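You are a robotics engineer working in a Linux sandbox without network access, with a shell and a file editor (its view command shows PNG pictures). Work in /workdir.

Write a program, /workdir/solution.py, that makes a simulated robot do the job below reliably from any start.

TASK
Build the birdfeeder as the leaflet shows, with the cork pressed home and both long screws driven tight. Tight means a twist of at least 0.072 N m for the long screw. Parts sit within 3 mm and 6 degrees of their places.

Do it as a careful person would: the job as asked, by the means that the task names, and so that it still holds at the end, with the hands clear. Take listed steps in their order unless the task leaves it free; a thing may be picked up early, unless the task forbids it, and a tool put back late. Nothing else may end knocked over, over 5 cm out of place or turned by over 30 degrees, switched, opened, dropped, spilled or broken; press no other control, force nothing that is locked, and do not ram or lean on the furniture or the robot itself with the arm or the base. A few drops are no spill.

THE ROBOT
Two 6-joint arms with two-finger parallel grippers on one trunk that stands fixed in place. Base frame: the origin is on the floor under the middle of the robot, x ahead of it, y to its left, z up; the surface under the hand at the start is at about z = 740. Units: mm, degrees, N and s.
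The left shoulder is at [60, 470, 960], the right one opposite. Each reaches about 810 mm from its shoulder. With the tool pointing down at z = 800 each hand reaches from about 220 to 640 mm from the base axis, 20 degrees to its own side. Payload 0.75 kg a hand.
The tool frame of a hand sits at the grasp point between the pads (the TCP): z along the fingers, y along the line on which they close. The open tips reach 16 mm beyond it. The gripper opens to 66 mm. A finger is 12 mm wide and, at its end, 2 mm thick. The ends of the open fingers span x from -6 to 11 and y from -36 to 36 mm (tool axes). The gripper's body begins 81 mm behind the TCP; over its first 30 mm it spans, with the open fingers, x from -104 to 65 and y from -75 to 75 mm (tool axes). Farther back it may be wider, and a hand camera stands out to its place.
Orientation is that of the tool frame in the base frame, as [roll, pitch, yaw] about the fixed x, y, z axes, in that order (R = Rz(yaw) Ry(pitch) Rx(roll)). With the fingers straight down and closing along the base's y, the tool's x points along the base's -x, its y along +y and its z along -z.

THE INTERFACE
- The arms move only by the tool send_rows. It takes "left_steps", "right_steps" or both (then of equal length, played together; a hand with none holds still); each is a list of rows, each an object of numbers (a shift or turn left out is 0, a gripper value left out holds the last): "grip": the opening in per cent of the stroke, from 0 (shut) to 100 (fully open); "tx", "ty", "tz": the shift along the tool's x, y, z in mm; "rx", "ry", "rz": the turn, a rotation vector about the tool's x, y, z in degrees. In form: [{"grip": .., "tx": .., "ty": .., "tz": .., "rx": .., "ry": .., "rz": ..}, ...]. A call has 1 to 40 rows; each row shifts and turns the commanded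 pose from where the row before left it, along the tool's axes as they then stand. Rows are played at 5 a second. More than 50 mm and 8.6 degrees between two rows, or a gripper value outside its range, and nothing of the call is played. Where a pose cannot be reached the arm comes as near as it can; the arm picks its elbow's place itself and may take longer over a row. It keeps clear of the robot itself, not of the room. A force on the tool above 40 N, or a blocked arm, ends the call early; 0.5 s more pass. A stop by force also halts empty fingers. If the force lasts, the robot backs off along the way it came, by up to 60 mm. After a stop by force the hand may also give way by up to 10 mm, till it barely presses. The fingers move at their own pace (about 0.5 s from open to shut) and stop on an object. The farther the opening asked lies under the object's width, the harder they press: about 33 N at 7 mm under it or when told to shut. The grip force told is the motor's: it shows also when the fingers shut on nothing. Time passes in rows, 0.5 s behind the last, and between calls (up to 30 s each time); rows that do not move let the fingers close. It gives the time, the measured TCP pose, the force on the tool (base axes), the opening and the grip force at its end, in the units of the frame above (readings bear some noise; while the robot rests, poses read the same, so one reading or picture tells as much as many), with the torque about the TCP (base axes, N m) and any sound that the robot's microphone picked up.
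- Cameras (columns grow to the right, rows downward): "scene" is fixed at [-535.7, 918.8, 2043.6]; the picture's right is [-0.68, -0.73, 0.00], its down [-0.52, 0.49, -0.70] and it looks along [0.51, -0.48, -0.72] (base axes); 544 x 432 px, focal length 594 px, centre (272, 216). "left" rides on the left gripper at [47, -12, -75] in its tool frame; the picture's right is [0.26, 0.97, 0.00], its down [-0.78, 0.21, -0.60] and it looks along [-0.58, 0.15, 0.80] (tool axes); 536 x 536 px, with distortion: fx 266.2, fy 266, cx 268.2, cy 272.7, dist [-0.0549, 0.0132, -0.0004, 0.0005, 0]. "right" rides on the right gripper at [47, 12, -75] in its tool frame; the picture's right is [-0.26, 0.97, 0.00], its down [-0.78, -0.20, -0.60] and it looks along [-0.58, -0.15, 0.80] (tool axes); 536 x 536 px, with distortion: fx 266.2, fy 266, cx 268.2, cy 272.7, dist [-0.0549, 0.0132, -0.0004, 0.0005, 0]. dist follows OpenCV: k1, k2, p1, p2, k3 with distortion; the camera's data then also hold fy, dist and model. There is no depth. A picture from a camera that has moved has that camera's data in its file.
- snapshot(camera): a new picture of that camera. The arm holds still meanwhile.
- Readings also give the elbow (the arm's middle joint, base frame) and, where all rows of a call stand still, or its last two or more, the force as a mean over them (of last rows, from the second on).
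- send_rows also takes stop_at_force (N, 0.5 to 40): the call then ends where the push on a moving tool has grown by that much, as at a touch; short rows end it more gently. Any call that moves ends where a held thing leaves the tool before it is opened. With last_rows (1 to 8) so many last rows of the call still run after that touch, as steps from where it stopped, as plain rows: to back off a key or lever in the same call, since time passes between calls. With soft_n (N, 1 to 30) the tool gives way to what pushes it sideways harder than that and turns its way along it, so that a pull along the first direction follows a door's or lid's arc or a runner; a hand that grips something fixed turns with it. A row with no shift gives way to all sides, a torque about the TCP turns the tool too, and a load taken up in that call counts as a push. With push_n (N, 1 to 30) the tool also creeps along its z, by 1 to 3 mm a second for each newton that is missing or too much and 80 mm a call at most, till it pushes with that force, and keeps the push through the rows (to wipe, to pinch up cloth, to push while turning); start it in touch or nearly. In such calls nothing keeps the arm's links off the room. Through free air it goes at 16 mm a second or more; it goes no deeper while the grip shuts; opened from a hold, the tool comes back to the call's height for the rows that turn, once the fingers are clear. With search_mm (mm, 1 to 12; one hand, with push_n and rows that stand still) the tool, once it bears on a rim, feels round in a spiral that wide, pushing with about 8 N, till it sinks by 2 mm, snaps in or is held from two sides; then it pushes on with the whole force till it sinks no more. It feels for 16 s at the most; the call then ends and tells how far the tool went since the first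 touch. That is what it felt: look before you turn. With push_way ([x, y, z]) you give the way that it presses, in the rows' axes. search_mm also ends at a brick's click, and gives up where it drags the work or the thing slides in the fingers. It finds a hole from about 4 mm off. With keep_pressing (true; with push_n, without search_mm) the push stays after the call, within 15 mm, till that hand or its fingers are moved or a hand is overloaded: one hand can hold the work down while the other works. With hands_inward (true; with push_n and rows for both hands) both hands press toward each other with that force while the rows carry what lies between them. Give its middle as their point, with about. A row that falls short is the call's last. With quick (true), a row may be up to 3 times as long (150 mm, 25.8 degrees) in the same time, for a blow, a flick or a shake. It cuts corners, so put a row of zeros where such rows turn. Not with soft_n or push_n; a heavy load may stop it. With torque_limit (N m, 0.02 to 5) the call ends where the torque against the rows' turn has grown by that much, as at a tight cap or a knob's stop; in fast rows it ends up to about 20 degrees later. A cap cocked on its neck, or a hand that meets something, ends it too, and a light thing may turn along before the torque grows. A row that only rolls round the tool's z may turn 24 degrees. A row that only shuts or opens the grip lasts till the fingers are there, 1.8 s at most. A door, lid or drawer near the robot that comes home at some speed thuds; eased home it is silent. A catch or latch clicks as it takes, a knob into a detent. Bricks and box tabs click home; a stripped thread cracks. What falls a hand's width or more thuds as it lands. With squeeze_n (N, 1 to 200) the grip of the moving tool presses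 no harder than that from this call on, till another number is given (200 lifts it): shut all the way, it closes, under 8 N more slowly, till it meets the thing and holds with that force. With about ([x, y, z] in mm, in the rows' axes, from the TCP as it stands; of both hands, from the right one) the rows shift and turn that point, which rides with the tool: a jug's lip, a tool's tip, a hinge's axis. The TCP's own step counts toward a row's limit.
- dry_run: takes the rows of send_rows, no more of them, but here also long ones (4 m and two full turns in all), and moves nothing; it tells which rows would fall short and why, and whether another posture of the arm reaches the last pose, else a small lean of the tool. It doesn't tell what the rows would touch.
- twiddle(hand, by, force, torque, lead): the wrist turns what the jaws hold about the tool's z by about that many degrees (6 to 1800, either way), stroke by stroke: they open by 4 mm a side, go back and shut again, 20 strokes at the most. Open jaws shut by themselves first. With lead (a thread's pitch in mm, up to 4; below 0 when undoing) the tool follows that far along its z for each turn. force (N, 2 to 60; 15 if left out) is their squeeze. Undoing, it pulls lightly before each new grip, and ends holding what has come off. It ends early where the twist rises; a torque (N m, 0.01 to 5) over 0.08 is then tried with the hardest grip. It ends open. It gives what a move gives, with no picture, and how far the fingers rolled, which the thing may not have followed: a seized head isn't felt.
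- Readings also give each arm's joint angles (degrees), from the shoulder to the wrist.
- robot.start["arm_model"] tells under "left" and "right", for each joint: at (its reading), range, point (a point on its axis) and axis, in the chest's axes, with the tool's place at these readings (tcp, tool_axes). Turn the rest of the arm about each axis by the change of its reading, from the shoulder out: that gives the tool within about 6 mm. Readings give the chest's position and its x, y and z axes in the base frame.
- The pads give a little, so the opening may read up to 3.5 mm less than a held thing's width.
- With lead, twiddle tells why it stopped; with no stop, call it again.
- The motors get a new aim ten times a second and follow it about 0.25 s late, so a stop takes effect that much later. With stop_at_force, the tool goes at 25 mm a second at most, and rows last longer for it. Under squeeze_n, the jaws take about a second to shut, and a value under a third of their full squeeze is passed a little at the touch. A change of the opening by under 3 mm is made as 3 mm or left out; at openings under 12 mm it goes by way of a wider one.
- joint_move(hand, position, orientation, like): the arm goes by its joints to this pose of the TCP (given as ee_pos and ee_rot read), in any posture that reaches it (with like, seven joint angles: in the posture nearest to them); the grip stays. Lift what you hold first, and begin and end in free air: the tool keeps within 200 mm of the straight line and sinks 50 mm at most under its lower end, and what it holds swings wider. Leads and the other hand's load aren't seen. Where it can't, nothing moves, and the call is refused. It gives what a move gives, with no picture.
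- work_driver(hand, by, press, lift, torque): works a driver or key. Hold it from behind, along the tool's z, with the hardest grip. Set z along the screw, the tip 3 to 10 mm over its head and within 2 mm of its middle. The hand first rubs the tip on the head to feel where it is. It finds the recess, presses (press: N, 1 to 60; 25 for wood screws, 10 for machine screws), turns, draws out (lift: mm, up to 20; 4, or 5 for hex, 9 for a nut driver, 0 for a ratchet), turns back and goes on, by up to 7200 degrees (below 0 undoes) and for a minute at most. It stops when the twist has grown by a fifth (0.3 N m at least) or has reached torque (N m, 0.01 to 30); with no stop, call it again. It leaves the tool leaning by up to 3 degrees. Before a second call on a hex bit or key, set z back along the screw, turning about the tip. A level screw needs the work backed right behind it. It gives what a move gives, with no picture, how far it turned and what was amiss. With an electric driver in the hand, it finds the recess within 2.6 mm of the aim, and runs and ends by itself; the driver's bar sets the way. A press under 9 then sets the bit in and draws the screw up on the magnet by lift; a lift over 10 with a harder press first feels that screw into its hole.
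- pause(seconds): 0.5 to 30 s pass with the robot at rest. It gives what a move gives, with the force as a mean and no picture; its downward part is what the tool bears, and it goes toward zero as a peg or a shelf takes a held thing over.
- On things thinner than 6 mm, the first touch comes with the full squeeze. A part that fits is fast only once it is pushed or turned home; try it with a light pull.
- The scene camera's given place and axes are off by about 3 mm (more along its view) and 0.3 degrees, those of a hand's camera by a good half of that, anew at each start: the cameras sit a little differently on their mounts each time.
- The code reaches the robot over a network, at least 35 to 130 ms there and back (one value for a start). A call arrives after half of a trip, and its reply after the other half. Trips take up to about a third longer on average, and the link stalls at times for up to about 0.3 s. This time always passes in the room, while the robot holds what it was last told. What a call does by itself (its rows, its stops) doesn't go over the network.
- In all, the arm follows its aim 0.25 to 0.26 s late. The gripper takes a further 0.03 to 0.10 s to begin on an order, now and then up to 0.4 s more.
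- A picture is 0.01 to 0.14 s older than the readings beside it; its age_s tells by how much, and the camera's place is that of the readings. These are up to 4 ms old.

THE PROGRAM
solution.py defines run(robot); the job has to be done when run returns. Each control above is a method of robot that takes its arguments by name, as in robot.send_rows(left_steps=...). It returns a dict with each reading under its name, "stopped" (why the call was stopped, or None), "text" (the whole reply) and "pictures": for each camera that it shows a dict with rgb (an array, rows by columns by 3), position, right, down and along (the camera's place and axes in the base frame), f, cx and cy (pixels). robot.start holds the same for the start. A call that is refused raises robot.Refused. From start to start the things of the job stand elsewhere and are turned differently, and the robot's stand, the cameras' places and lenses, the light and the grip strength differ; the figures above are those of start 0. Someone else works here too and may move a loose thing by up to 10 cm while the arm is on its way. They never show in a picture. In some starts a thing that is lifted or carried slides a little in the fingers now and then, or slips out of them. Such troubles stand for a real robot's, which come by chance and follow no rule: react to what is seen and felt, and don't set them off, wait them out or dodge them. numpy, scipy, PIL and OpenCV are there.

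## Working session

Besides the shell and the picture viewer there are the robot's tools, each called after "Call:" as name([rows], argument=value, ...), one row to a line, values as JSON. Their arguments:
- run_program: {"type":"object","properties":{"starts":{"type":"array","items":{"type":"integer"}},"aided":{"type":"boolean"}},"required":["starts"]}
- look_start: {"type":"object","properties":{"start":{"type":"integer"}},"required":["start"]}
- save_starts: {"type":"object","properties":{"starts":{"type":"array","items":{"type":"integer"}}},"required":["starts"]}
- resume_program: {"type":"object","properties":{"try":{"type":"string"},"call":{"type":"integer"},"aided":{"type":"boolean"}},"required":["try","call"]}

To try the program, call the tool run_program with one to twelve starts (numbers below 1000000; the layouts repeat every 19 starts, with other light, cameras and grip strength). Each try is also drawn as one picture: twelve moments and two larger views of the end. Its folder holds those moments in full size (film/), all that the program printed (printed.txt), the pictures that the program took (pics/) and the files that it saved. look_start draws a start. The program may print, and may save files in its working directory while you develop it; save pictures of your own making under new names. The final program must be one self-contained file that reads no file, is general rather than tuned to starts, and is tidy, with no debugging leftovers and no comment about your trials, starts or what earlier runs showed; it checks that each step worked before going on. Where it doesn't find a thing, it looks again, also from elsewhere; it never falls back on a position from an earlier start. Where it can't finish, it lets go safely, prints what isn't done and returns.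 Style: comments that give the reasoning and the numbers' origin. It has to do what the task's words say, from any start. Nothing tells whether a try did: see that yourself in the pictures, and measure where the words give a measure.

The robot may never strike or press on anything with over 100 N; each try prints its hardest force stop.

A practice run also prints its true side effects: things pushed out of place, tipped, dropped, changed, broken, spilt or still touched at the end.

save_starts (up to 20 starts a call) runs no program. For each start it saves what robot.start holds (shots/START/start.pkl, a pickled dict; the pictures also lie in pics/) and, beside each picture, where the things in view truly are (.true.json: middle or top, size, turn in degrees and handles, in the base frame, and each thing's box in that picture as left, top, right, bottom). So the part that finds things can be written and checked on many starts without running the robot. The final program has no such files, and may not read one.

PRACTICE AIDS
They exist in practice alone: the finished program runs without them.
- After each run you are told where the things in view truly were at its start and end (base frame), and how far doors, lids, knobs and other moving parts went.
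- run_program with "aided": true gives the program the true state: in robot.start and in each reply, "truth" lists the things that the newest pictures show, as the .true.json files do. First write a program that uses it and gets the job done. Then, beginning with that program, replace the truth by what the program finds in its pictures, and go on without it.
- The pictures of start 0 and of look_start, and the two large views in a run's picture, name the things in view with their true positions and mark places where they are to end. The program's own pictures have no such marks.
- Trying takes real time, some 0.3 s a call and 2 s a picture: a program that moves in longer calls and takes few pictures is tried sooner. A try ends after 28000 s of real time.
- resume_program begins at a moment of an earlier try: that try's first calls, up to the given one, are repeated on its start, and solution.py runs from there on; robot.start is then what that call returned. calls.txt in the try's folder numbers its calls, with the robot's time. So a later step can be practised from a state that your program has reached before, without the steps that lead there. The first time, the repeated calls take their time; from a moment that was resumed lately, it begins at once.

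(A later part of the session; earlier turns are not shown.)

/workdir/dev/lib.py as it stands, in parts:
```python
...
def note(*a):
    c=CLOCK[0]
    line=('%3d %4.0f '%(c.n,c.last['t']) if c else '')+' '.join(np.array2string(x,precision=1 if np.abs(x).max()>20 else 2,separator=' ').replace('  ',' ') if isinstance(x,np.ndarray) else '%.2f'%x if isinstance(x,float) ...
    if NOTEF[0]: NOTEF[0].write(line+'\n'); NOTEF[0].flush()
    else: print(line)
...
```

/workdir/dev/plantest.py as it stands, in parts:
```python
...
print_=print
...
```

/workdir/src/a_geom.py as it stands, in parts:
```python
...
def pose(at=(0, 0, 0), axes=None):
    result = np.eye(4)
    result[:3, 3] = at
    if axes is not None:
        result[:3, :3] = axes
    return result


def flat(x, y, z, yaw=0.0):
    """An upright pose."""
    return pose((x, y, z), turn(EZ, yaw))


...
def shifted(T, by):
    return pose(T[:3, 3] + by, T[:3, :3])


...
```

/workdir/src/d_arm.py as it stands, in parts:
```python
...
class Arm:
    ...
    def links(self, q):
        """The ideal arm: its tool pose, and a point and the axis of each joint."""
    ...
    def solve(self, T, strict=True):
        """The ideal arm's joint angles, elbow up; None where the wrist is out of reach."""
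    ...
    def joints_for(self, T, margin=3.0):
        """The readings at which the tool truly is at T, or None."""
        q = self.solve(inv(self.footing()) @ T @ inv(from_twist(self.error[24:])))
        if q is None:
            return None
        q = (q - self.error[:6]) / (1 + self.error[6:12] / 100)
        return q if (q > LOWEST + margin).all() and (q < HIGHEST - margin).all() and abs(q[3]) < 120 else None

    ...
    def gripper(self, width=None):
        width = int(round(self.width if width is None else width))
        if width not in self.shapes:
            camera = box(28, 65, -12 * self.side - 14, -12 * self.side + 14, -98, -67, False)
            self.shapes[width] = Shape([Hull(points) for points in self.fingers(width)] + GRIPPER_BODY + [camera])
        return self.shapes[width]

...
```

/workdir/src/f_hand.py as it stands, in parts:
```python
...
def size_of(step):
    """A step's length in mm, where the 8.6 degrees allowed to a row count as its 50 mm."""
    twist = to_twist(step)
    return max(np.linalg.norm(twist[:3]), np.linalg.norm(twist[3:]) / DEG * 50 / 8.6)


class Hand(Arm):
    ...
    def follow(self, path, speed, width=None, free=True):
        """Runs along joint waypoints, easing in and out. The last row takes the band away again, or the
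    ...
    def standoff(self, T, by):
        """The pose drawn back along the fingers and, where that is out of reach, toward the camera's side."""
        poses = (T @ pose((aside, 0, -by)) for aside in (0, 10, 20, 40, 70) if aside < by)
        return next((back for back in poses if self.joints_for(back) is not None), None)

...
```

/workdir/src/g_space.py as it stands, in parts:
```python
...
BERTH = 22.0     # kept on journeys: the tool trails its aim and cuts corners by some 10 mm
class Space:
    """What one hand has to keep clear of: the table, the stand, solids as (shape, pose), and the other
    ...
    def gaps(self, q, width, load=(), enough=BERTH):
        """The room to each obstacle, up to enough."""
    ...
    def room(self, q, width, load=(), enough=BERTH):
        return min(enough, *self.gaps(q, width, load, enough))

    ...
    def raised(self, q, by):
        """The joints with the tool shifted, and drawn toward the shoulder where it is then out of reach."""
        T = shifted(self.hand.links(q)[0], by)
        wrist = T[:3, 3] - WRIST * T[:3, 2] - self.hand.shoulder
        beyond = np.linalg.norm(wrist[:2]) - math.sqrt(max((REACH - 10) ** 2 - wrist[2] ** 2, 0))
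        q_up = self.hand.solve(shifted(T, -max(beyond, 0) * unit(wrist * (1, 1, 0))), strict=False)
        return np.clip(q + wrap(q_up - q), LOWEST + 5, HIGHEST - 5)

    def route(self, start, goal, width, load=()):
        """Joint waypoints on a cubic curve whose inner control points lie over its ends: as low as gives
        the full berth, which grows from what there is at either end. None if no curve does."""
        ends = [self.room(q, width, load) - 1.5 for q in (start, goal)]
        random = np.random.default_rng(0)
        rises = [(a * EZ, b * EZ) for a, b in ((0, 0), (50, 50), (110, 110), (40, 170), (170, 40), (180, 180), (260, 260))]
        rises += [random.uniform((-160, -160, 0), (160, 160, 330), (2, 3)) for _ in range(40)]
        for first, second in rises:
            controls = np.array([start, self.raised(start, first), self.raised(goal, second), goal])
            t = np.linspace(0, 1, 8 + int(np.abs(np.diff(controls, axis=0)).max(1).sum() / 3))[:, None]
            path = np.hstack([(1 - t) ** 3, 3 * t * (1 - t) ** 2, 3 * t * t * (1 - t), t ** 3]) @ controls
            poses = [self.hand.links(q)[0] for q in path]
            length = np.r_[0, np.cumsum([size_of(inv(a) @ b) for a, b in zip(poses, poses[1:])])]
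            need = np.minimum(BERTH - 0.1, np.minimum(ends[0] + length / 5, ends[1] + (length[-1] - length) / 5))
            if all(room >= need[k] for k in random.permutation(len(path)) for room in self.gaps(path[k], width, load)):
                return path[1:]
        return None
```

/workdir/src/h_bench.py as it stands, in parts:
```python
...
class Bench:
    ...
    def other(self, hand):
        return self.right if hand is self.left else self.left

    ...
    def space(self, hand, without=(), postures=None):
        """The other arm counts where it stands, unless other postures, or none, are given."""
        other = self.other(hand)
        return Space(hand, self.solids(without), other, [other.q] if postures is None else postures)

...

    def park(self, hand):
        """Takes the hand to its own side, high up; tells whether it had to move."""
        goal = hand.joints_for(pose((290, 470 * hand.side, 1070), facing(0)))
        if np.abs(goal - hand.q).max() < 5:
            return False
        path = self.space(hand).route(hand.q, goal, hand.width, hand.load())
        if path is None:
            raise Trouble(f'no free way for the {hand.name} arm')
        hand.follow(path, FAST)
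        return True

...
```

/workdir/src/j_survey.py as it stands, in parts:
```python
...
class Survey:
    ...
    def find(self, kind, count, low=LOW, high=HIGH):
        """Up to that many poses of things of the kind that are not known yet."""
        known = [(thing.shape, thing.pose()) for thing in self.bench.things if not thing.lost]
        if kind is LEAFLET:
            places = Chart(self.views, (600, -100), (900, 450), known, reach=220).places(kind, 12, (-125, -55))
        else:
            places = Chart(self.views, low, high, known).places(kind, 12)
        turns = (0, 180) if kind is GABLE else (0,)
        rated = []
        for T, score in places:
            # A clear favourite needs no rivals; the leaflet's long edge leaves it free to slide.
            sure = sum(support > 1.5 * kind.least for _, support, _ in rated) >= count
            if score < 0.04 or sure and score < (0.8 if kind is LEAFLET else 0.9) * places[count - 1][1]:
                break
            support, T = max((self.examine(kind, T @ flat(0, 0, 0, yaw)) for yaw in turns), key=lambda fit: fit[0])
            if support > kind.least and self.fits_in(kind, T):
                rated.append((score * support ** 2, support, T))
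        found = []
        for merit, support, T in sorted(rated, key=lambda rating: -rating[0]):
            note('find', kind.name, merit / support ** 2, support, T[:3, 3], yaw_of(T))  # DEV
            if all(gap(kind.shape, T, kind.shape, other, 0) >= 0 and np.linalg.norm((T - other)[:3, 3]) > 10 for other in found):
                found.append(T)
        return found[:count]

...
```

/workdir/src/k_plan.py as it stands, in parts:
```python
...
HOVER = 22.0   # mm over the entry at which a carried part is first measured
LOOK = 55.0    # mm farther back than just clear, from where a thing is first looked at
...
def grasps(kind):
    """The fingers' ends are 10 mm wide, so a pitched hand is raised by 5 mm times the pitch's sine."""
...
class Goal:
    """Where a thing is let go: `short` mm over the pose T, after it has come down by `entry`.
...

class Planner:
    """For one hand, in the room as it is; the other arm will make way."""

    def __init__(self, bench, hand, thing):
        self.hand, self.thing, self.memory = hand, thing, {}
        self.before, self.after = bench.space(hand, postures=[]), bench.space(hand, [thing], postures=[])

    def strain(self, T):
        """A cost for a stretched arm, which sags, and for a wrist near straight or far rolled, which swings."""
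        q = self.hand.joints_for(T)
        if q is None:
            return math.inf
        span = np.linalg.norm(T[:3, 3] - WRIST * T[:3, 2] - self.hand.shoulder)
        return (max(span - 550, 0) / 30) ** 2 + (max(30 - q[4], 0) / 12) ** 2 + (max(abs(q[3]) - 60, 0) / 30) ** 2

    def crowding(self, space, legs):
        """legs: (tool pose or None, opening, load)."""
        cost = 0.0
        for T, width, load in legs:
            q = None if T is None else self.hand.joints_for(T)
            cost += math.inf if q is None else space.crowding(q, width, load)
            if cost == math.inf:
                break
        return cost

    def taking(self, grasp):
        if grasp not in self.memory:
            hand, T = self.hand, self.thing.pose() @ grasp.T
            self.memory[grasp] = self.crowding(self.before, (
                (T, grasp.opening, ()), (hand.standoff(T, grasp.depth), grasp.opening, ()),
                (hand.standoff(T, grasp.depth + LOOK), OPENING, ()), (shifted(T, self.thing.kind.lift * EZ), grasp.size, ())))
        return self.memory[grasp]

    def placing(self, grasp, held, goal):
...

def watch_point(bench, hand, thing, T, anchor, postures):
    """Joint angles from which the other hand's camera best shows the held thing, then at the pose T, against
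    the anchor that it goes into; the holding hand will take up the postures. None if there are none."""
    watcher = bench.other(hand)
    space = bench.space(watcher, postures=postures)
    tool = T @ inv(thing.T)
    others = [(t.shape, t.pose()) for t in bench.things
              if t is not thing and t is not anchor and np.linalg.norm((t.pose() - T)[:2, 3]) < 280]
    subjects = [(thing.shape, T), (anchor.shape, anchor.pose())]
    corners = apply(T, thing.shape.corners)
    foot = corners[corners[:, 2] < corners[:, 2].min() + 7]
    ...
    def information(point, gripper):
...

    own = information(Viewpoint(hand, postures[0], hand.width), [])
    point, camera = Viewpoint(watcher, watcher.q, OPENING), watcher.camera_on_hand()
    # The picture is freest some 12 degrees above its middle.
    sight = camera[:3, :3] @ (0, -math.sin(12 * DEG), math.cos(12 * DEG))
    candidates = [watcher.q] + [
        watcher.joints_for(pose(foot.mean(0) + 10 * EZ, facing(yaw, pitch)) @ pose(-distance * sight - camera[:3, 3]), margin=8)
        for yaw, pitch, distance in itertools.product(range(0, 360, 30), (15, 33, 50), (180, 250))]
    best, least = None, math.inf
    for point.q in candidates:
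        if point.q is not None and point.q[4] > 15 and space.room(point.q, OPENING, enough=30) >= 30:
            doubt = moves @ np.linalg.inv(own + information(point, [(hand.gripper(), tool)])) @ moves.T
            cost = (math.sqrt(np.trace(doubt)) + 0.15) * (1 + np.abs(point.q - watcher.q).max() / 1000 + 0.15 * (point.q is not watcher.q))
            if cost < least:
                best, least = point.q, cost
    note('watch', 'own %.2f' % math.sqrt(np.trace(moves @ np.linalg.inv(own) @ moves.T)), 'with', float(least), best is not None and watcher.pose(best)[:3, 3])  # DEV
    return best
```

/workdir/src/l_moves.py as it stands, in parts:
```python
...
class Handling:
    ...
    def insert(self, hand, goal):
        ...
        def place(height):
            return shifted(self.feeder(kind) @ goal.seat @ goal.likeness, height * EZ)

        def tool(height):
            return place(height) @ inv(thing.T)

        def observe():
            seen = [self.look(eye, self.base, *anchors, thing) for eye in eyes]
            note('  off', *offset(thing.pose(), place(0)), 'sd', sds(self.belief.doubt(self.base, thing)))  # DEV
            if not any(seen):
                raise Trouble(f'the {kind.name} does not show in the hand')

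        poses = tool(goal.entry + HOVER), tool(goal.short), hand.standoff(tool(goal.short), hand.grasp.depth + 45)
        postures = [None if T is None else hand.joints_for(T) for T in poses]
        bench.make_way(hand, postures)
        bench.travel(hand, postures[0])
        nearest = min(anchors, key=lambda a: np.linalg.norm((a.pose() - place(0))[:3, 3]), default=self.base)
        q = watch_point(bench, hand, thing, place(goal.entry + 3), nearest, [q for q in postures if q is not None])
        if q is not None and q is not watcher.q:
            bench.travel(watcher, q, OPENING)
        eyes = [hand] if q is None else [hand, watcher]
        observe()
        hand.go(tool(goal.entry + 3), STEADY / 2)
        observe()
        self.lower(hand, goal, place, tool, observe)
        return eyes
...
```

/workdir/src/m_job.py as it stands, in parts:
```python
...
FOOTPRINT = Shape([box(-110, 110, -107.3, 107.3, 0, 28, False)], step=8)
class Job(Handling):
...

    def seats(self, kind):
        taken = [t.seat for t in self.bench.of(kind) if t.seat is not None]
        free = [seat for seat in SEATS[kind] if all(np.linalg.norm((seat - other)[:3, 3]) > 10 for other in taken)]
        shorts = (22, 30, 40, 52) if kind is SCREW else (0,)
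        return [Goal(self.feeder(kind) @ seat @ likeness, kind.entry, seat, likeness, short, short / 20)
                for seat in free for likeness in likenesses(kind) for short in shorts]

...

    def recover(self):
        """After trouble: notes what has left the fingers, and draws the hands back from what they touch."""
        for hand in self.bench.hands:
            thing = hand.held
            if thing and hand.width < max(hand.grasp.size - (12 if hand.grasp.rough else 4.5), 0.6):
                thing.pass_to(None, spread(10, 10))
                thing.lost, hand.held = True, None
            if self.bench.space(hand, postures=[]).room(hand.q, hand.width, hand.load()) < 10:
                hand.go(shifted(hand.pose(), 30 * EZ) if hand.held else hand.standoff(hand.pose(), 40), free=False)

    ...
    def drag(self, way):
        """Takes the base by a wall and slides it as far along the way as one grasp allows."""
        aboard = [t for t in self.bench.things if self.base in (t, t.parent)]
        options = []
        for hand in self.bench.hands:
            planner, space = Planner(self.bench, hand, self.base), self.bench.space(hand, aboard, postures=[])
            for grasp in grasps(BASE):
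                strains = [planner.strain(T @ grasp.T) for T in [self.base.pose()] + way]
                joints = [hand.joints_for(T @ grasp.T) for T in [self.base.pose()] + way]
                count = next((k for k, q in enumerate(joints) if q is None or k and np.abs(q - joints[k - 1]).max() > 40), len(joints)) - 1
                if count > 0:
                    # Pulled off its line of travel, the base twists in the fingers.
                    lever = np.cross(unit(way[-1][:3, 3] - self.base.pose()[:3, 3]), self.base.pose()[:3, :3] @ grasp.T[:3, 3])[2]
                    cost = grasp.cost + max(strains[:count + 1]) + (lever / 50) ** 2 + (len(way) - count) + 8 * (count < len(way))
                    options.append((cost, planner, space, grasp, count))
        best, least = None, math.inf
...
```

```bash
cd /workdir && cat > tmp/dbg.py <<'E'
import sys; sys.argv=['x','0']
src=open('/workdir/dev/plantest.py').read()
exec(src)
print=print_
b=j.bench; th=[t for t in b.of(GABLE) if t.seat is None][0]
for hand in b.hands:
  P=Planner(b,hand,th)
  for g in grasps(GABLE):
    for goal in j.seats(GABLE):
        hov=shifted(goal.T@g.held,(goal.entry+HOVER)*EZ)
        if abs(tw(inv(g.T)@g.held)[3:]).max()<1: print(hand.name,tw(inv(DOWN_T)@g.T)[3:],'%.1f %.1f %.1f'%(g.cost,P.strain(th.pose()@g.T),P.strain(hov)),P.taking(g),P.placing(g,g.held,goal),hand.solve(hov,False), np.linalg.norm(hov[:3,3]-WRIST*hov[:3,2]-hand.shoulder))
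E
python tmp/dbg.py
```

```text
0 TROUBLE gave up on the gable set() calls 271 pics 92 sim 460 cpu 9 wedr4 corl0 perl6 perl8 gabl3 gabl3 gabl3 gabl3 gabl3 gabl3 gabl3 gabl3 gabl3 ["5.23 [338. 30.] ['wedge', 'cork']"]
left [ 23.51  23.51 -87.75] 1.1 inf 0.0 inf 0.24414062500000938 [ 72.03  44.57  61.59 -31.08  67.1  -97.33] 548.5484279712404
left [ 15.69  15.69 -89.  ] 0.5 0.6 0.2 inf 0.24414062500002706 [  68.69   46.4    54.91  -19.56   72.17 -106.34] 562.6062938117922
left [  7.85   7.85 -89.75] 0.1 0.0 0.9 inf 0.24414062500000625 [  65.28   50.09   45.94   -9.22   79.88 -113.42] 578.4782155069767
left [  0.   0. -90.] 0.0 0.0 inf 2.7050781250000053 inf [  61.94   56.67   32.56   -0.     90.78 -118.06] 595.5574615433845
left [ -7.85  -7.85 -89.75] 0.1 0.0 inf inf inf [  58.79   67.77   11.31    8.89  105.95 -119.14] 613.2467002164192
left [-15.69 -15.69 -89.  ] 0.5 inf inf inf inf [  55.91   68.93   11.31   17.59  110.38 -119.46] 630.9800436367286
left [-23.51 -23.51 -87.75] 1.1 inf inf inf inf [  53.37   70.56   11.31   26.21  114.69 -119.02] 648.2369765986194
left [-23.51  23.51  87.75] 1.1 0.0 inf inf inf [ 52.94  70.91  11.31  26.02 114.57  60.38] 651.353013888205
left [-15.69  15.69  89.  ] 0.5 0.0 inf inf inf [ 55.41  69.2   11.31  17.47 110.27  59.95] 634.2377807278142
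left [-7.85  7.85 89.75] 0.1 0.0 inf inf inf [ 58.23  67.95  11.31   8.83 105.86  60.27] 616.5551081017185
left [ 0.  0. 90.] 0.0 0.0 inf 2.705078125000022 inf [61.34 58.54 28.9  -0.   92.56 61.34] 598.8160735985632
left [ 7.85 -7.85 89.75] 0.1 0.0 1.1 inf 0.2441406250000104 [64.65 51.03 43.92 -9.15 80.85 65.78] 581.5789743152585
left [ 15.69 -15.69  89.  ] 0.5 0.5 0.3 inf 0.24414062500001874 [ 68.06  46.93  53.45 -19.39  72.84  72.72] 565.4367004025323
left [ 23.51 -23.51  87.75] 1.1 inf 0.0 inf 0.24414062500001874 [ 71.42  44.78  60.49 -30.85  67.55  81.63] 550.9963236730787
right [ 23.51  23.51 -87.75] 1.1 inf 0.0 inf 0.24414062500002082 [ 68.54  28.37  91.05 -35.    54.22 -92.15] 465.0864197433841
right [ 15.69  15.69 -89.  ] 0.5 inf 0.0 inf 0.24414062500000833 [  64.7    29.21   86.05  -21.44   57.78 -104.88] 481.5867957457315
right [  7.85   7.85 -89.75] 0.1 inf 0.0 inf 0.24414062500001146 [  60.85   31.4    80.09   -9.72   63.93 -115.22] 500.0370444438454
right [  0.   0. -90.] 0.0 inf 0.0 inf 0.24414062499999897 [  57.14   34.87   73.2     0.     71.93 -122.86] 519.7005772557886
right [ -7.85  -7.85 -89.75] 0.1 inf 0.0 inf 0.244140625 [  53.71   39.55   65.32    8.14   81.18 -127.96] 539.881019601844
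right [-15.69 -15.69 -89.  ] 0.5 inf 0.1 inf 0.24414062500000105 [  50.65   45.44   56.25   15.34   91.26 -130.76] 559.9426894493826
right [-23.51 -23.51 -87.75] 1.1 inf 1.0 inf inf [  47.99   52.71   45.41   22.33  102.06 -131.22] 579.3195817765173
right [-23.51  23.51  87.75] 1.1 inf 1.2 inf 0.24414062500001665 [ 47.54  54.27  43.08  22.24 102.95  48.66] 582.8042112933365
right [-15.69  15.69  89.  ] 0.5 inf 0.2 inf 0.24414062500001354 [50.12 46.67 54.4  15.23 91.99 48.9 ] 563.6111802497736
right [-7.85  7.85 89.75] 0.1 inf 0.0 inf 0.24414062500001146 [53.12 40.55 63.73  8.07 81.84 51.54] 543.6360927369722
right [ 0.  0. 90.] 0.0 inf 0.0 inf 0.24414062500000314 [56.48 35.65 71.81  0.   72.54 56.48] 523.4316478777338
right [ 7.85 -7.85 89.75] 0.1 inf 0.0 inf 0.24414062500001457 [60.14 31.95 78.88 -9.61 64.47 63.93] 503.62099178408766
right [ 15.69 -15.69  89.  ] 0.5 inf 0.0 inf 0.24414062500000105 [ 63.98  29.51  85.01 -21.19  58.23  74.09] 484.8903609705016
right [ 23.51 -23.51  87.75] 1.1 inf 0.0 inf 0.2441406249999896 [ 67.84  28.42  90.19 -34.65  54.53  86.66] 467.9710981473624
```

```bash
cd /workdir && python - <<'E'
p='src/k_plan.py'; s=open(p).read()
s=s.replace("""            self.memory[grasp] = self.crowding(self.before, (
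                (T, grasp.opening, ()), (hand.standoff(T, grasp.depth), grasp.opening, ()),
                (hand.standoff(T, grasp.depth + LOOK), OPENING, ()), (shifted(T, self.thing.kind.lift * EZ), grasp.size, ())))
""","""            self.memory[grasp] = self.crowding(self.before, (
                (T, grasp.opening, ()), (hand.standoff(T, grasp.depth), grasp.opening, ()),
                (hand.standoff(T, grasp.depth + LOOK), OPENING, ())))
            self.memory[grasp] += self.crowding(self.after, [(shifted(T, self.thing.kind.lift * EZ), grasp.size, ())])
""")
open(p,'w').write(s)
p='src/m_job.py'; s=open(p).read()
old=s[s.index("    def seats(self, kind):"):s.index("    def recover(self):")]
new='''    def seats(self, kind, feeder=None):
        feeder = self.feeder(kind) if feeder is None else feeder
        taken = [t.seat for t in self.bench.of(kind) if t.seat is not None]
        free = [seat for seat in SEATS[kind] if all(np.linalg.norm((seat - other)[:3, 3]) > 10 for other in taken)]
        shorts = (22, 30, 40, 52) if kind is SCREW else (0,)
        return [Goal(feeder @ seat @ likeness, kind.entry, seat, likeness, short, short / 20)
                for seat in free for likeness in likenesses(kind) for short in shorts]

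    def spots(self, thing, way=()):
        """Free places on the table, off the base's way, from which a hand can later take the thing to its seat."""
        kind, at = thing.kind, thing.pose()[:2, 3]
        seats, onward = self.seats(kind, way[-1] if way else None), []
        for hand, grasp in itertools.product(self.bench.hands, grasps(kind)):
            cost = grasp.cost + min(strain(hand, shifted(seat.T @ grasp.held, (seat.entry + HOVER) * EZ)) for seat in seats)
            if cost < 8 and not grasp.rough:
                onward.append((cost, hand, grasp))
        onward = sorted(onward, key=lambda option: option[0])[:40]
        solids = self.bench.solids([thing]) + [(FOOTPRINT, T) for T in way]
        grid = [np.array([x, y]) for x in range(265, 581, 35) for y in range(-440, 521, 40)]
        goals = []
        for xy, yaw in itertools.product(grid, range(0, kind.symmetry, 45)):
            T = flat(*xy, TABLE, yaw) @ kind.rests[0]
            if all(gap(thing.shape, T, *solid, 25) >= 25 for solid in solids):
                later = min((cost + strain(hand, T @ grasp.T) for cost, hand, grasp in onward), default=0)
                goals.append(Goal(T, 0, cost=later + np.linalg.norm(xy - at) / 200 + (max(310 - xy[0], 0) / 40) ** 2))
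        goals.sort(key=lambda goal: goal.cost)
        return [Goal(goal.T @ likeness, 0, cost=goal.cost) for goal in goals[:120] for likeness in likenesses(kind)]

'''
s=s.replace(old,new)
s=s.replace("planner.strain(T @ grasp.T)","strain(hand, T @ grasp.T)")
open(p,'w').write(s)
p='src/k_plan.py'; s=open(p).read()
old=s[s.index("    def strain(self, T):"):s.index("    def crowding(self, space, legs):")]
s=s.replace(old,"")
s=s.replace("class Planner:",'''def strain(hand, T):
    """A cost for a stretched arm, which sags, and for a wrist near straight or far rolled, which swings."""
    span = np.linalg.norm(T[:3, 3] - WRIST * T[:3, 2] - hand.shoulder)
    q = hand.joints_for(T) if span < REACH + 15 else None
    if q is None:
        return math.inf
    return (max(span - 550, 0) / 30) ** 2 + (max(30 - q[4], 0) / 12) ** 2 + (max(abs(q[3]) - 60, 0) / 30) ** 2


class Planner:''')
s=s.replace("planner.strain(","strain(hand, ")
open(p,'w').write(s)
E
cat > dev/pt.sh <<'E'
cd /workdir; python dev/plantest.py ${1:-0,2,4,6,8,10,12,14,16,18} > tmp/pt_a.txt 2>&1 & cd /workdir; python dev/plantest.py ${2:-1,3,5,7,9,11,13,15,17} > tmp/pt_b.txt 2>&1; wait; cat tmp/pt_a.txt tmp/pt_b.txt
E
bash dev/pt.sh
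```

```text
0 TROUBLE gave up on the hanger {'the hanger: no free way for the right arm'} calls 297 pics 110 sim 625 cpu 13 wedr4 corl2 perl6 perl8 gabl0 gabl1 panl0 panl0 roor1 corl2 hanr4 hanr0 hanr0 hanr0 hanr0 hanr0 hanr0 hanr0 ["5.23 [338. 30.] ['wedge', 'cork']"]
2 TROUBLE gave up on the cork {'the cork: it is out of reach'} calls 252 pics 96 sim 487 cpu 17 wedr4 wedr3 perl3 perl8 gabl0 gabl1 panl0 panl0 roor1 ["1.13 [338. 30.] ['wedge']"]
4 TROUBLE gave up on the screw {'the screw: no free way for the right arm'} calls 358 pics 132 sim 785 cpu 20 wedr4 corl2 perl6 perl5 gabl0 gabl1 panl0 panl0 roor1 corl2 hanr2 scrr3 scrr4 scrr4 scrr4 scrr4 scrr4 scrr4 scrr4 scrr4 ["6.02 [338. 30.] ['wedge', 'cork']"]
6 ok set() calls 349 pics 135 sim 709 cpu 9 wedl6 perl7 perl5 gabl0 gabl3 panl0 panl1 roor1 corr3 hanr4 scrr3 scrr4 ["5.00 [338. -10.] ['wedge']"]
8 TROUBLE gave up on the base {'the base: no free way for the left arm'} calls 38 pics 14 sim 67 cpu 24 wedl5 perl7 perl5 perl5 perl5 perl5 perl5 perl5 perl5 perl5 perl5 perl5 perl5 perl5 ["13.05 [338. 30.] ['wedge', 'perch', 'hanger', 'cork']"]
10 TROUBLE gave up on the screw {'the screw: no free way for the right arm'} calls 347 pics 132 sim 715 cpu 17 wedl3 corl1 perl3 perl8 gabl0 gabl1 panl0 panl0 roor1 corl3 hanr5 scrr3 scrr4 scrr4 scrr4 scrr4 scrr4 scrr4 scrr4 scrr4 ["5.22 [338. 30.] ['wedge', 'cork']"]
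12 ok set() calls 377 pics 145 sim 757 cpu 16 wedl25 corr2 wedl3 perl7 perl5 gabl0 gabl3 panl0 panl1 roor1 corr3 hanr5 scrr3 scrr4 ["10.70 [338. -10.] ['wedge', 'cork']"]
14 TROUBLE gave up on the screw {'the screw: no free way for the right arm'} calls 348 pics 132 sim 705 cpu 24 wedl6 perl7 perl6 perl8 gabl0 gabl2 panl0 panl1 roor1 corl5 hanr3 scrr3 scrr4 scrr4 scrr4 scrr4 scrr4 scrr4 scrr4 scrr4 ["6.15 [338. 10.] ['wedge', 'perch']"]
16 TROUBLE gave up on the hanger {'the hanger: it is out of reach'} calls 268 pics 102 sim 544 cpu 13 wedl5 perl5 perl8 gabl0 gabl1 panl0 panl0 roor1 corr3 ["1.10 [338. 30.] ['wedge']"]
18 TROUBLE gave up on the hanger {'the hanger: no free way for the right arm'} calls 278 pics 105 sim 595 cpu 9 wedr8 perl5 perl8 gabl0 gabl1 panl0 panl0 roor1 corr3 hanr5 hanr0 hanr0 hanr0 hanr0 hanr0 hanr0 hanr0 ["1.40 [338. 30.] ['wedge']"]
1 TROUBLE gave up on the roof {'the roof: no free way for the right arm'} calls 218 pics 83 sim 444 cpu 9 wedl7 perl5 perl8 gabl0 gabl1 panl0 panl0 roor1 roor0 roor0 roor0 roor0 roor0 roor0 roor0 ["1.00 [338. 30.] ['wedge']"]
3 TROUBLE gave up on the roof {'the roof: no free way for the right arm'} calls 274 pics 98 sim 567 cpu 28 perl8 roor2 corr1 wedl6 perl6 perl5 gabl0 gabl2 panl0 panl1 roor1 roor0 roor0 roor0 roor0 roor0 roor0 roor0 ["14.92 [338. 10.] ['perch', 'roof', 'cork']"]
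5 TROUBLE gave up on the screw {'the screw: no free way for the right arm'} calls 326 pics 127 sim 660 cpu 15 wedl4 perl3 perl8 gabl0 gabl1 panl0 panl0 roor1 corl2 hanr2 scrr3 scrr4 scrr4 scrr4 scrr4 scrr4 scrr4 scrr4 scrr4 ["1.18 [338. 30.] ['wedge']"]
7 TROUBLE gave up on the hanger {'the hanger: no free way for the right arm'} calls 276 pics 105 sim 551 cpu 11 wedr5 perl6 perl8 gabl0 gabl1 panl0 panl0 roor1 corr15 hanr4 hanr0 hanr0 hanr0 hanr0 hanr0 hanr0 hanr0 ["2.43 [338. 30.] ['wedge']"]
9 TROUBLE gave up on the base {'the base: the wedge is in the way and out of reach'} calls 4 pics 0 sim 11 cpu 37  ["3.32 [338.  0.] ['wedge']"]
11 TROUBLE gave up on the cork {'the cork: no free way for the right arm'} calls 280 pics 104 sim 549 cpu 24 wedr4 perl9 corr2 perl6 perl8 gabl0 gabl2 panl0 panl1 roor1 corr3 corr2 corr2 corr2 corr2 corr2 corr2 corr2 ["10.08 [338. 10.] ['wedge', 'perch', 'cork']"]
13 TROUBLE gave up on the base {'the base: no free way for the right arm'} calls 37 pics 14 sim 64 cpu 13 wedr4 corr2 corr2 corr2 corr2 corr2 corr2 corr2 corr2 corr2 corr2 corr2 corr2 corr2 ["9.18 [338. -10.] ['wedge', 'cork']"]
15 TROUBLE gave up on the screw {'the screw: no free way for the right arm'} calls 349 pics 132 sim 710 cpu 25 wedl4 corl3 perl4 perl8 gabl1 gabl1 panl0 panl0 roor2 corl2 hanr3 scrr3 scrr5 scrr5 scrr5 scrr5 scrr5 scrr5 scrr5 scrr5 ["10.30 [328. 60.] ['wedge', 'cork']"]
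17 TROUBLE gave up on the screw {'the screw: no free way for the right arm'} calls 347 pics 132 sim 677 cpu 15 wedl6 corr2 perl5 perl8 gabl0 gabl1 panl0 panl0 roor1 corr3 hanr3 scrr3 scrr4 scrr4 scrr4 scrr4 scrr4 scrr4 scrr4 scrr4 ["5.32 [338. 40.] ['wedge', 'cork']"]
```

```bash
cd /workdir && cat > tmp/dbg.py <<'E'
import sys
src=open('/workdir/dev/plantest.py').read()
pre,post=src.split("print_=print")
exec(pre)
_route=Space.route
class Done(BaseException): pass
def route(s,start,goal,width,load=()):
    p=_route(s,start,goal,width,load)
    if p is None:
        route.n+=1
        print_('FAIL',s.hand.name,start,goal,s.hand.pose(start)[:3,3],s.hand.pose(goal)[:3,3],[s.room(q,width,load) for q in (start,goal)],'other',s.hand.bench.other(s.hand).pose()[:3,3])
        ends=[s.room(q,width,load)-1.5 for q in (start,goal)]
        for a,b in ((0,0),(50,50),(110,110),(180,180),(260,260)):
            controls = np.array([start, s.raised(start, a*EZ), s.raised(goal, b*EZ), goal])
            t = np.linspace(0, 1, 8 + int(np.abs(np.diff(controls, axis=0)).max(1).sum() / 3))[:, None]
            path = np.hstack([(1 - t) ** 3, 3 * t * (1 - t) ** 2, 3 * t * t * (1 - t), t ** 3]) @ controls
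            poses = [s.hand.links(q)[0] for q in path]
            length = np.r_[0, np.cumsum([size_of(inv(a) @ b) for a, b in zip(poses, poses[1:])])]
            need = np.minimum(BERTH - 0.1, np.minimum(ends[0] + length / 5, ends[1] + (length[-1] - length) / 5))
            G=[list(s.gaps(q,width,load)) for q in path]
            k=int(np.argmin([min(g)-n for g,n in zip(G,need)]))
            print_(a,k,len(path),poses[k][:3,3],'need %.1f'%need[k],np.array(G[k]))
        if route.n>1: raise Done
    return p
route.n=0
Space.route=route
try: exec("print_=print"+post)
except Done: pass
E
for l in 1 0 4 13; do echo == $l; python tmp/dbg.py $l; done
```

```text
== 1
FAIL right [ 40.56  14.82 124.14  16.3   34.25 117.6 ] [ 58.39  38.89  61.21   6.67  69.76 146.64] [ 312.   -212.75  812.96] [338.    23.25 907.76] [np.float64(15.999999992960767), 22.0] other [ 290.  470. 1070.]
0 16 28 [350.23 -51.66 871.28] need 21.9 [ 22.   115.08  22.    22.    -0.29  22.     8.58  20.12 451.84  81.27  22.    22.    22.    22.    22.    -8.64  22.    22.    -1.    -1.92  22.   367.58 509.22]
50 12 36 [ 340.48 -139.12  872.16] need 21.9 [ 22.   116.03  22.    22.    22.    22.   535.85  82.3   22.    22.    22.    22.    -6.82  22.    22.    -2.66  -2.73  22.    22.    22.   454.89 592.09]
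110 10 46 [ 331.25 -172.39  881.19] need 21.9 [ 22.   125.07  22.    22.    22.   565.84  91.16  22.    22.    22.    22.     0.5   22.    22.    22.    13.11  14.07  22.    22.   488.56 621.94]
180 8 50 [ 326.93 -183.43  890.02] need 21.9 [ 22.   133.86  22.    22.   574.98  99.34  22.    22.    22.    10.95  22.    22.    22.    22.    22.    22.    22.   501.04 631.48]
260 6 54 [ 327.87 -186.28  887.96] need 21.9 [ 22.   131.74  22.    22.    22.   578.46  96.47  22.    22.    22.    13.44  22.    22.    22.    22.    22.    22.    22.   505.58 635.9 ]
FAIL right [ 40.56  14.82 124.14  16.3   34.25 117.6 ] [ 58.39  38.89  61.21   6.67  69.76 146.64] [ 312.   -212.75  812.96] [338.    23.25 907.76] [np.float64(15.999999992960767), 22.0] other [ 290.  470. 1070.]
0 16 28 [350.23 -51.66 871.28] need 21.9 [ 22.   115.08  22.    22.    -0.29  22.     8.58  20.12 451.84  81.27  22.    22.    22.    22.    22.    -8.64  22.    22.    -1.    -1.92  22.   367.58 509.22]
50 12 36 [ 340.48 -139.12  872.16] need 21.9 [ 22.   116.03  22.    22.    22.    22.   535.85  82.3   22.    22.    22.    22.    -6.82  22.    22.    -2.66  -2.73  22.    22.    22.   454.89 592.09]
110 10 46 [ 331.25 -172.39  881.19] need 21.9 [ 22.   125.07  22.    22.    22.   565.84  91.16  22.    22.    22.    22.     0.5   22.    22.    22.    13.11  14.07  22.    22.   488.56 621.94]
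180 8 50 [ 326.93 -183.43  890.02] need 21.9 [ 22.   133.86  22.    22.   574.98  99.34  22.    22.    22.    10.95  22.    22.    22.    22.    22.    22.    22.   501.04 631.48]
260 6 54 [ 327.87 -186.28  887.96] need 21.9 [ 22.   131.74  22.    22.    22.   578.46  96.47  22.    22.    22.    13.44  22.    22.    22.    22.    22.    22.    22.   505.58 635.9 ]
== 0
FAIL right [  25.2    17.79  133.74   88.37   43.9  -141.54] [ 97.04  39.39  71.04 -50.12  82.16 110.14] [ 324.02 -192.71  835.17] [149.59  43.98 920.67] [22.0, 22.0] other [301.8  26.5 938.5]
0 52 91 [191.61 -90.86 814.75] need 21.9 [-25.54  58.49 -24.54  22.    22.    22.    22.    22.    -8.02   0.76 106.36  -3.24  40.81  64.31]
50 45 91 [ 208.24 -101.26  848.95] need 21.9 [  1.7   84.73   2.7   22.    22.    22.    22.    -2.8   -7.35  60.36 -31.11  60.76]
110 45 91 [227.41 -91.63 895.61] need 21.9 [ 22.   133.41  22.    22.    22.    22.   -23.59  22.    28.33 -32.94  43.21]
180 53 93 [243.9  -50.81 960.99] need 21.9 [ 22.   200.91  22.   -17.21  22.   -48.23   7.16  18.3 ]
260 53 91 [ 249.96  -56.45 1024.42] need 21.9 [ 22.   261.59  22.   -16.28  22.   -52.8   41.71]
FAIL left [ 93.14  28.85  92.26 -53.21  72.78 116.49] [ 28.92  47.48  57.04   0.    75.48 148.92] [188.14  16.53 910.4 ] [543.25 203.03 843.5 ] [22.0, 22.0] other [338.     9.86 942.78]
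0 13 29 [355.12  71.25 866.93] need 21.9 [ 22.   103.14  22.    22.    22.    -1.43  22.    22.    22.    -8.09   8.09  12.45 -23.58  29.54  63.27 -43.86  11.57]
50 17 33 [391.64  86.65 897.58] need 21.9 [ 22.   133.69  22.    22.    13.84  22.     1.42  22.    22.    22.   -24.15  22.93 115.07 -42.99 -21.23]
110 19 40 [370.58  70.19 947.99] need 21.9 [ 22.   183.59  22.    22.    22.   -16.19 -16.08 -26.22 -25.22]
180 19 45 [ 339.19   60.75 1003.24] need 21.9 [ 22.   238.68  22.    22.   -22.94 -41.86   6.04   5.83]
260 23 55 [ 335.55   64.05 1062.18] need 21.9 [ 22.   297.2   22.   -11.52 -35.57  34.12]
== 4
FAIL right [  32.14   50.2    51.53   28.88   94.51 -119.73] [ 96.97  39.25  71.2  -50.15  82.1  110.12] [ 442.13 -116.25  877.4 ] [150.28  43.53 921.12] [22.0, 22.0] other [301.8  26.5 938.5]
0 38 84 [320.9  -49.34 855.11] need 21.9 [ 22.    99.17  22.    22.    22.    22.    22.    -3.8   22.   -23.06 -16.45  46.71 -62.93  31.49 -17.99]
50 41 85 [310.6  -37.89 893.12] need 21.9 [ 22.   133.59  22.    22.    22.    22.    22.    20.84  22.   -18.23   9.57   8.12 -65.11 -63.  ]
110 42 86 [307.87 -33.89 936.94] need 21.9 [ 22.   176.82  22.    22.    22.   -21.93  19.3  -35.64 -53.87 -69.26]
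180 44 88 [302.97 -31.04 988.7 ] need 21.9 [ 22.   227.39  22.   -22.56  22.   -54.1   -1.5  -55.53]
260 47 87 [ 278.43  -41.5  1051.87] need 21.9 [ 22.   287.17  22.   -24.53 -56.95  14.04]
FAIL right [ 88.81  10.42 114.41 -65.33  46.15 103.17] [ 33.95  33.46  76.32  -9.37  78.15 -47.49] [200.01 -34.04 944.42] [ 468.59 -233.36  880.26] [22.0, 22.0] other [334.97  31.75 955.3 ]
0 20 58 [308.05 -77.71 927.17] need 21.9 [ 22.   156.57  22.    22.    22.    22.    22.   -24.99  24.21  44.17 106.96]
50 27 61 [ 349.66 -104.8   952.84] need 21.9 [ 22.   180.23  22.    22.    22.   -22.34 -16.17  24.75  62.73]
110 28 65 [344.38 -96.85 997.85] need 21.9 [ 22.   225.59  22.    22.   -15.57 -31.35  26.85  59.69]
180 28 70 [ 334.02  -80.25 1051.5 ] need 21.9 [ 22.   279.86  22.    -3.24 -33.4   63.98]
260 19 75 [ 276.06  -42.11 1086.32] need 21.9 [ 22.   320.59  22.    -2.71  35.66 123.75]
== 13
FAIL right [  64.91   32.53   95.88   -0.     51.59 -118.09] [  4.29  23.41 113.81  -0.    42.79 154.29] [249.5  -65.18 794.5 ] [ 436.97 -441.75  791.5 ] [22.0, np.float64(19.061751051554708)] other [ 290.  470. 1070.]
0 61 98 [ 428.31 -312.6   792.56] need 21.9 [ 22.    36.56  22.    22.    -0.96 -19.54  22.    22.    22.    22.    22.   555.45  23.06  22.    22.    -2.54 717.54  54.44 745.99]
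50 64 103 [ 428.78 -311.48  827.52] need 21.9 [ 22.    71.52  22.    22.    15.37 -18.41  22.    22.    22.    22.    22.   527.29  58.02  22.    22.    13.79  22.   718.13 736.43]
110 85 110 [ 443.07 -389.91  847.3 ] need 21.9 [ 22.    91.3   22.    22.    22.   -14.73  22.    13.17 532.22  77.8   22.    22.    22.    22.    22.   786.85 804.74]
180 92 118 [ 450.25 -391.26  879.4 ] need 21.9 [ 22.   123.4   22.    22.    22.   -11.1   22.    17.4  494.46 109.9   22.    22.    22.   791.01 803.22]
260 109 128 [ 460.94 -416.54  879.97] need 21.9 [ 22.   123.97  22.    22.   -14.36  22.    17.97 472.3  110.47  22.    22.    22.    22.   834.08 823.85]
FAIL right [  64.91   32.53   95.88   -0.     51.59 -118.09] [  4.29  23.41 113.81  -0.    42.79 154.29] [249.5  -65.18 794.5 ] [ 436.97 -441.75  791.5 ] [22.0, np.float64(19.061751051554708)] other [ 290.  470. 1070.]
0 61 98 [ 428.31 -312.6   792.56] need 21.9 [ 22.    36.56  22.    22.    -0.96 -19.54  22.    22.    22.    22.    22.   555.45  23.06  22.    22.    -2.54 717.54  54.44 745.99]
50 64 103 [ 428.78 -311.48  827.52] need 21.9 [ 22.    71.52  22.    22.    15.37 -18.41  22.    22.    22.    22.    22.   527.29  58.02  22.    22.    13.79  22.   718.13 736.43]
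110 85 110 [ 443.07 -389.91  847.3 ] need 21.9 [ 22.    91.3   22.    22.    22.   -14.73  22.    13.17 532.22  77.8   22.    22.    22.    22.    22.   786.85 804.74]
180 92 118 [ 450.25 -391.26  879.4 ] need 21.9 [ 22.   123.4   22.    22.    22.   -11.1   22.    17.4  494.46 109.9   22.    22.    22.   791.01 803.22]
260 109 128 [ 460.94 -416.54  879.97] need 21.9 [ 22.   123.97  22.    22.   -14.36  22.    17.97 472.3  110.47  22.    22.    22.    22.   834.08 823.85]
```

```bash
cd /workdir && python - <<'E'
p='src/g_space.py'; s=open(p).read()
old=s[s.index("    def route(self, start, goal, width, load=()):"):]
new='''    def route(self, start, goal, width, load=(), tries=60):
        """Joint waypoints by way of a point over either end, with the corners cut: as low as gives the full
        berth, which grows from what there is at the ends. Then by points drawn at random; None if all fail."""
        ends = [self.room(q, width, load) - 1.5 for q in (start, goal)]
        random = np.random.default_rng(0)
        rises = [(a * EZ, b * EZ) for a, b in ((0, 0), (40, 40), (90, 40), (40, 90), (100, 100), (170, 40), (40, 170),
                                               (170, 170), (250, 100), (100, 250), (260, 260))]
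        rises += [random.uniform((-1, -1, 0.3), (1, 1, 1.6), (2, 3)) * random.uniform(30, 200, (2, 1)) for _ in range(tries)]
        for first, second in rises:
            corners = np.array([start, self.raised(start, first), self.raised(goal, second), goal])
            path = np.vstack([np.linspace(a, b, 1 + int(np.abs(b - a).max() / 2), endpoint=False)
                              for a, b in zip(corners, corners[1:])] + [goal])
            for _ in range(8):
                path[1:-1] = (path[:-2] + path[1:-1] + path[2:]) / 3
            poses = [self.hand.links(q)[0] for q in path]
            length = np.r_[0, np.cumsum([size_of(inv(a) @ b) for a, b in zip(poses, poses[1:])])]
            need = np.minimum(BERTH - 0.1, np.minimum(ends[0] + np.maximum(length - 20, 0) / 6,
                                                      ends[1] + np.maximum(length[-1] - length - 20, 0) / 6))
            if all(room >= need[k] for k in random.permutation(len(path)) for room in self.gaps(path[k], width, load)):
                return path[1:]
        return None
'''
s=s.replace(old,new)
open(p,'w').write(s)

p='src/k_plan.py'; s=open(p).read()
old=s[s.index("    best, least = None, math.inf\n    for point.q in candidates:"):]
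new='''    rated = []
    for point.q in candidates:
        if point.q is not None and point.q[4] > 15 and space.room(point.q, OPENING, enough=30) >= 30:
            doubt = moves @ np.linalg.inv(own + information(point, [(hand.gripper(), tool)])) @ moves.T
            effort = 1 + np.abs(point.q - watcher.q).max() / 1000 + 0.15 * (point.q is not watcher.q)
            rated.append(((math.sqrt(np.trace(doubt)) + 0.15) * effort, point.q))
    note('watch', 'own %.2f' % math.sqrt(np.trace(moves @ np.linalg.inv(own) @ moves.T)), 'with', np.sort([r[0] for r in rated])[:3])  # DEV
    return [q for _, q in sorted(rated, key=lambda rating: rating[0])]
'''
s=s.replace(old,new)
s=s.replace('''def watch_point(bench, hand, thing, T, anchor, postures):
    """Joint angles from which the other hand's camera best shows the held thing, then at the pose T, against
    the anchor that it goes into; the holding hand will take up the postures. None if there are none."""''','''def watch_points(bench, hand, thing, T, anchor, postures):
    """Joint angles, best first, from which the other hand's camera shows the held thing, then at the pose T,
    against the anchor that it goes into; the holding hand will take up the postures."""''')
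open(p,'w').write(s)

p='src/l_moves.py'; s=open(p).read()
old=s[s.index("        q = watch_point(bench"):s.index("        observe()\n        hand.go(tool(goal.entry + 3), STEADY / 2)")]
new='''        points = watch_points(bench, hand, thing, place(goal.entry + 3), nearest, [q for q in postures if q is not None])
        eyes = [hand, watcher] if bench.visit(watcher, points[:8]) else [hand]
'''
s=s.replace(old,new)
open(p,'w').write(s)

p='src/h_bench.py'; s=open(p).read()
s=s.replace('''    def park(self, hand):''','''    def visit(self, hand, postures):
        """Takes the empty hand to the first of the postures that has a free way; tells whether one had."""
        for q in postures:
            if q is hand.q:
                return True
            path = self.space(hand).route(hand.q, q, OPENING, tries=10)
            if path is not None:
                hand.follow(path, FAST, OPENING)
                return True
        return False

    def park(self, hand):''')
open(p,'w').write(s)
E
bash dev/pt.sh
```

```text
0 ok set() calls 369 pics 140 sim 742 cpu 12 wedr4 corl2 perl6 perl8 gabl0 gabl1 panl0 panl0 roor1 corl2 hanr4 scrr3 scrr4 ["5.23 [338. 30.] ['wedge', 'cork']"]
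2 TROUBLE gave up on the cork {'the cork: it is out of reach'} calls 258 pics 96 sim 527 cpu 18 wedr4 wedr3 perl3 perl8 gabl0 gabl1 panl0 panl0 roor1 ["1.13 [338. 30.] ['wedge']"]
4 ok set() calls 377 pics 140 sim 811 cpu 14 wedr4 corl2 perl6 perl5 gabl0 gabl1 panl0 panl0 roor1 corl2 hanr2 scrr3 scrr4 ["6.02 [338. 30.] ['wedge', 'cork']"]
6 ok set() calls 350 pics 135 sim 707 cpu 9 wedl6 perl7 perl5 gabl0 gabl3 panl0 panl1 roor1 corr3 hanr4 scrr3 scrr4 ["5.00 [338. -10.] ['wedge']"]
8 TROUBLE gave up on the base {'the base: no free way for the right arm'} calls 57 pics 19 sim 115 cpu 19 wedl5 perl7 hanr7 hanr2 hanr2 hanr2 hanr2 hanr2 hanr2 hanr2 hanr2 hanr2 hanr2 hanr2 ["13.05 [338. 30.] ['wedge', 'perch', 'hanger', 'cork']"]
10 ok set() calls 373 pics 140 sim 794 cpu 11 wedl3 corl1 perl3 perl8 gabl0 gabl1 panl0 panl0 roor1 corl3 hanr5 scrr3 scrr4 ["5.22 [338. 30.] ['wedge', 'cork']"]
12 ok set() calls 379 pics 145 sim 781 cpu 16 wedl25 corr2 wedl3 perl7 perl5 gabl0 gabl3 panl0 panl1 roor1 corr3 hanr5 scrr3 scrr4 ["10.70 [338. -10.] ['wedge', 'cork']"]
14 ok set() calls 365 pics 140 sim 726 cpu 18 wedl6 perl7 perl6 perl8 gabl0 gabl2 panl0 panl1 roor1 corl5 hanr3 scrr3 scrr4 ["6.15 [338. 10.] ['wedge', 'perch']"]
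16 TROUBLE gave up on the hanger {'the hanger: it is out of reach'} calls 270 pics 102 sim 539 cpu 13 wedl5 perl5 perl8 gabl0 gabl1 panl0 panl0 roor1 corr3 ["1.10 [338. 30.] ['wedge']"]
18 ok set() calls 347 pics 135 sim 681 cpu 8 wedr8 perl5 perl8 gabl0 gabl1 panl0 panl0 roor1 corr3 hanr5 scrr3 scrr4 ["1.40 [338. 30.] ['wedge']"]
1 ok set() calls 345 pics 135 sim 665 cpu 8 wedl7 perl5 perl8 gabl0 gabl1 panl0 panl0 roor1 corr5 hanr3 scrr3 scrr4 ["1.00 [338. 30.] ['wedge']"]
3 ok set() calls 401 pics 150 sim 818 cpu 29 perl8 roor2 corr1 wedl6 perl6 perl5 gabl0 gabl2 panl0 panl1 roor1 corr3 hanr6 scrr3 scrr4 ["14.92 [338. 10.] ['perch', 'roof', 'cork']"]
5 ok set() calls 351 pics 135 sim 718 cpu 9 wedl4 perl3 perl8 gabl0 gabl1 panl0 panl0 roor1 corl2 hanr2 scrr3 scrr4 ["1.18 [338. 30.] ['wedge']"]
7 ok set() calls 350 pics 135 sim 708 cpu 9 wedr5 perl6 perl8 gabl0 gabl1 panl0 panl0 roor1 corr15 hanr4 scrr3 scrr4 ["2.43 [338. 30.] ['wedge']"]
9 TROUBLE gave up on the base {'the base: the wedge is in the way and out of reach'} calls 4 pics 0 sim 11 cpu 34  ["3.32 [338.  0.] ['wedge']"]
11 ok set() calls 387 pics 145 sim 779 cpu 19 wedr4 perl9 corr2 perl6 perl8 gabl0 gabl2 panl0 panl1 roor1 corr3 hanr6 scrr3 scrr4 ["10.08 [338. 10.] ['wedge', 'perch', 'cork']"]
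13 ok set() calls 367 pics 140 sim 754 cpu 11 wedr4 corr2 perl7 perl8 gabl1 gabl3 panl0 panl1 roor1 corr3 hanr4 scrr3 scrr4 ["9.18 [338. -10.] ['wedge', 'cork']"]
15 ok set() calls 370 pics 140 sim 746 cpu 17 wedl4 corl3 perl4 perl8 gabl1 gabl1 panl0 panl0 roor2 corl2 hanr3 scrr3 scrr5 ["10.30 [328. 60.] ['wedge', 'cork']"]
17 ok set() calls 367 pics 140 sim 729 cpu 10 wedl6 corr2 perl5 perl8 gabl0 gabl1 panl0 panl0 roor1 corr3 hanr3 scrr3 scrr4 ["5.32 [338. 40.] ['wedge', 'cork']"]
```

Call:
run_program(starts=[20], aided=true)

```text
start 20: the program ran to its end; ended at 846 s after 361 calls; force stops 0; side effects: none; picture: runs/013_start20/film.png
truly, at the start (base frame, mm): feeder base middle [467.0, 62.0, 754.0], turned 90.0 degrees; seed wedge middle [246.0, 108.0, 756.0], turned -82.0 degrees; feeder gable middle [495.0, 433.0, 790.0], turned -121.0 degrees; clear pane middle [460.0, 265.0, 782.0], turned -90.0 degrees; feeder perch middle [261.0, 302.0, 746.0], turned -89.0 degrees; feeder gable middle [364.0, 489.0, 790.0], turned -107.0 degrees; clear pane middle [520.0, 265.0, 782.0], turned -90.0 degrees; feeder perch middle [390.0, 337.0, 746.0], turned -88.0 degrees; green feeder roof middle [312.0, -206.0, 761.0], turned -90.0 degrees; feeder hanger middle [444.0, -233.0, 771.0], turned -96.0 degrees; filler cork middle [489.0, -102.0, 752.0], turned 147.0 degrees; long screw middle [530.0, -160.0, 812.0], turned -90.0 degrees; long screw middle [530.0, -210.0, 812.0], turned -90.0 degrees; electric cross screwdriver middle [529.0, -333.0, 899.0], turned -90.0 degrees; cross screwdriver middle [530.0, -416.0, 841.0], turned -90.0 degrees; leaflet middle [749.0, 279.0, 873.0], turned -100.0 degrees
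truly, at the end (base frame, mm): feeder base middle [336.0, 41.0, 754.0], turned 91.0 degrees; seed wedge middle [511.0, 80.0, 756.0], turned 180.0 degrees; feeder gable middle [495.0, 433.0, 790.0], turned -121.0 degrees; clear pane middle [460.0, 265.0, 782.0], turned -90.0 degrees; feeder perch middle [261.0, 302.0, 746.0], turned -89.0 degrees; feeder gable middle [364.0, 489.0, 790.0], turned -107.0 degrees; clear pane middle [520.0, 265.0, 782.0], turned -90.0 degrees; feeder perch middle [390.0, 337.0, 746.0], turned -88.0 degrees; green feeder roof middle [312.0, -206.0, 761.0], turned -90.0 degrees; feeder hanger middle [444.0, -233.0, 771.0], turned -96.0 degrees; filler cork middle [489.0, -102.0, 752.0], turned 147.0 degrees; long screw middle [530.0, -160.0, 812.0], turned -90.0 degrees; long screw middle [530.0, -210.0, 812.0], turned -90.0 degrees; cross screwdriver middle [530.0, -416.0, 841.0], turned -90.0 degrees; electric cross screwdriver middle [529.0, -333.0, 899.0], turned -90.0 degrees; leaflet middle [749.0, 279.0, 873.0], turned -100.0 degrees
truly, parts that move: electric cross screwdriver shaft turns from 0 (shut) to 360 (open) degrees: 0 at the start, 0 to 0 on the way, 0 at the end; way bar (green end pushed in: it drives in; red: o slides from -5 (shut) to 5 (open) mm: 5 at the start, 5 to 5 on the way, 5 at the end
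the base: the wedge does not go in
the wedge: the wedge does not go in
the wedge: the wedge does not go in
the wedge: the wedge does not go in
the wedge: the left arm cannot reach
Traceback (most recent call last):
  File "/workdir/dev/harness.py", line 38, in run
    try: (main or (lambda j: j.run() if hasattr(j,'run') else j.build()))(job)
         ~~~~~~~~~~~~~~~~~~~~~~~~~~~~~~~~~~~~~~~~~~~~~~~~~~~~~~~~~~~~~~~~^^^^^
  File "/workdir/dev/harness.py", line 38, in <lambda>
    try: (main or (lambda j: j.run() if hasattr(j,'run') else j.build()))(job)
                                                              ~~~~~~~^^
  File "/workdir/src/m_job.py", line 196, in build
    self.fit(kind)
    ~~~~~~~~^^^^^^
  File "/workdir/src/m_job.py", line 91, in fit
    self.persist(f'the {kind.name}', lambda: thing.seat is not None, step)
    ~~~~~~~~~~~~^^^^^^^^^^^^^^^^^^^^^^^^^^^^^^^^^^^^^^^^^^^^^^^^^^^^^^^^^^
  File "/workdir/src/m_job.py", line 67, in persist
    raise Trouble(f'gave up on {what}')
sol.Trouble: gave up on the wedge

calls 361 sim 846 real 675 cpu 60
```

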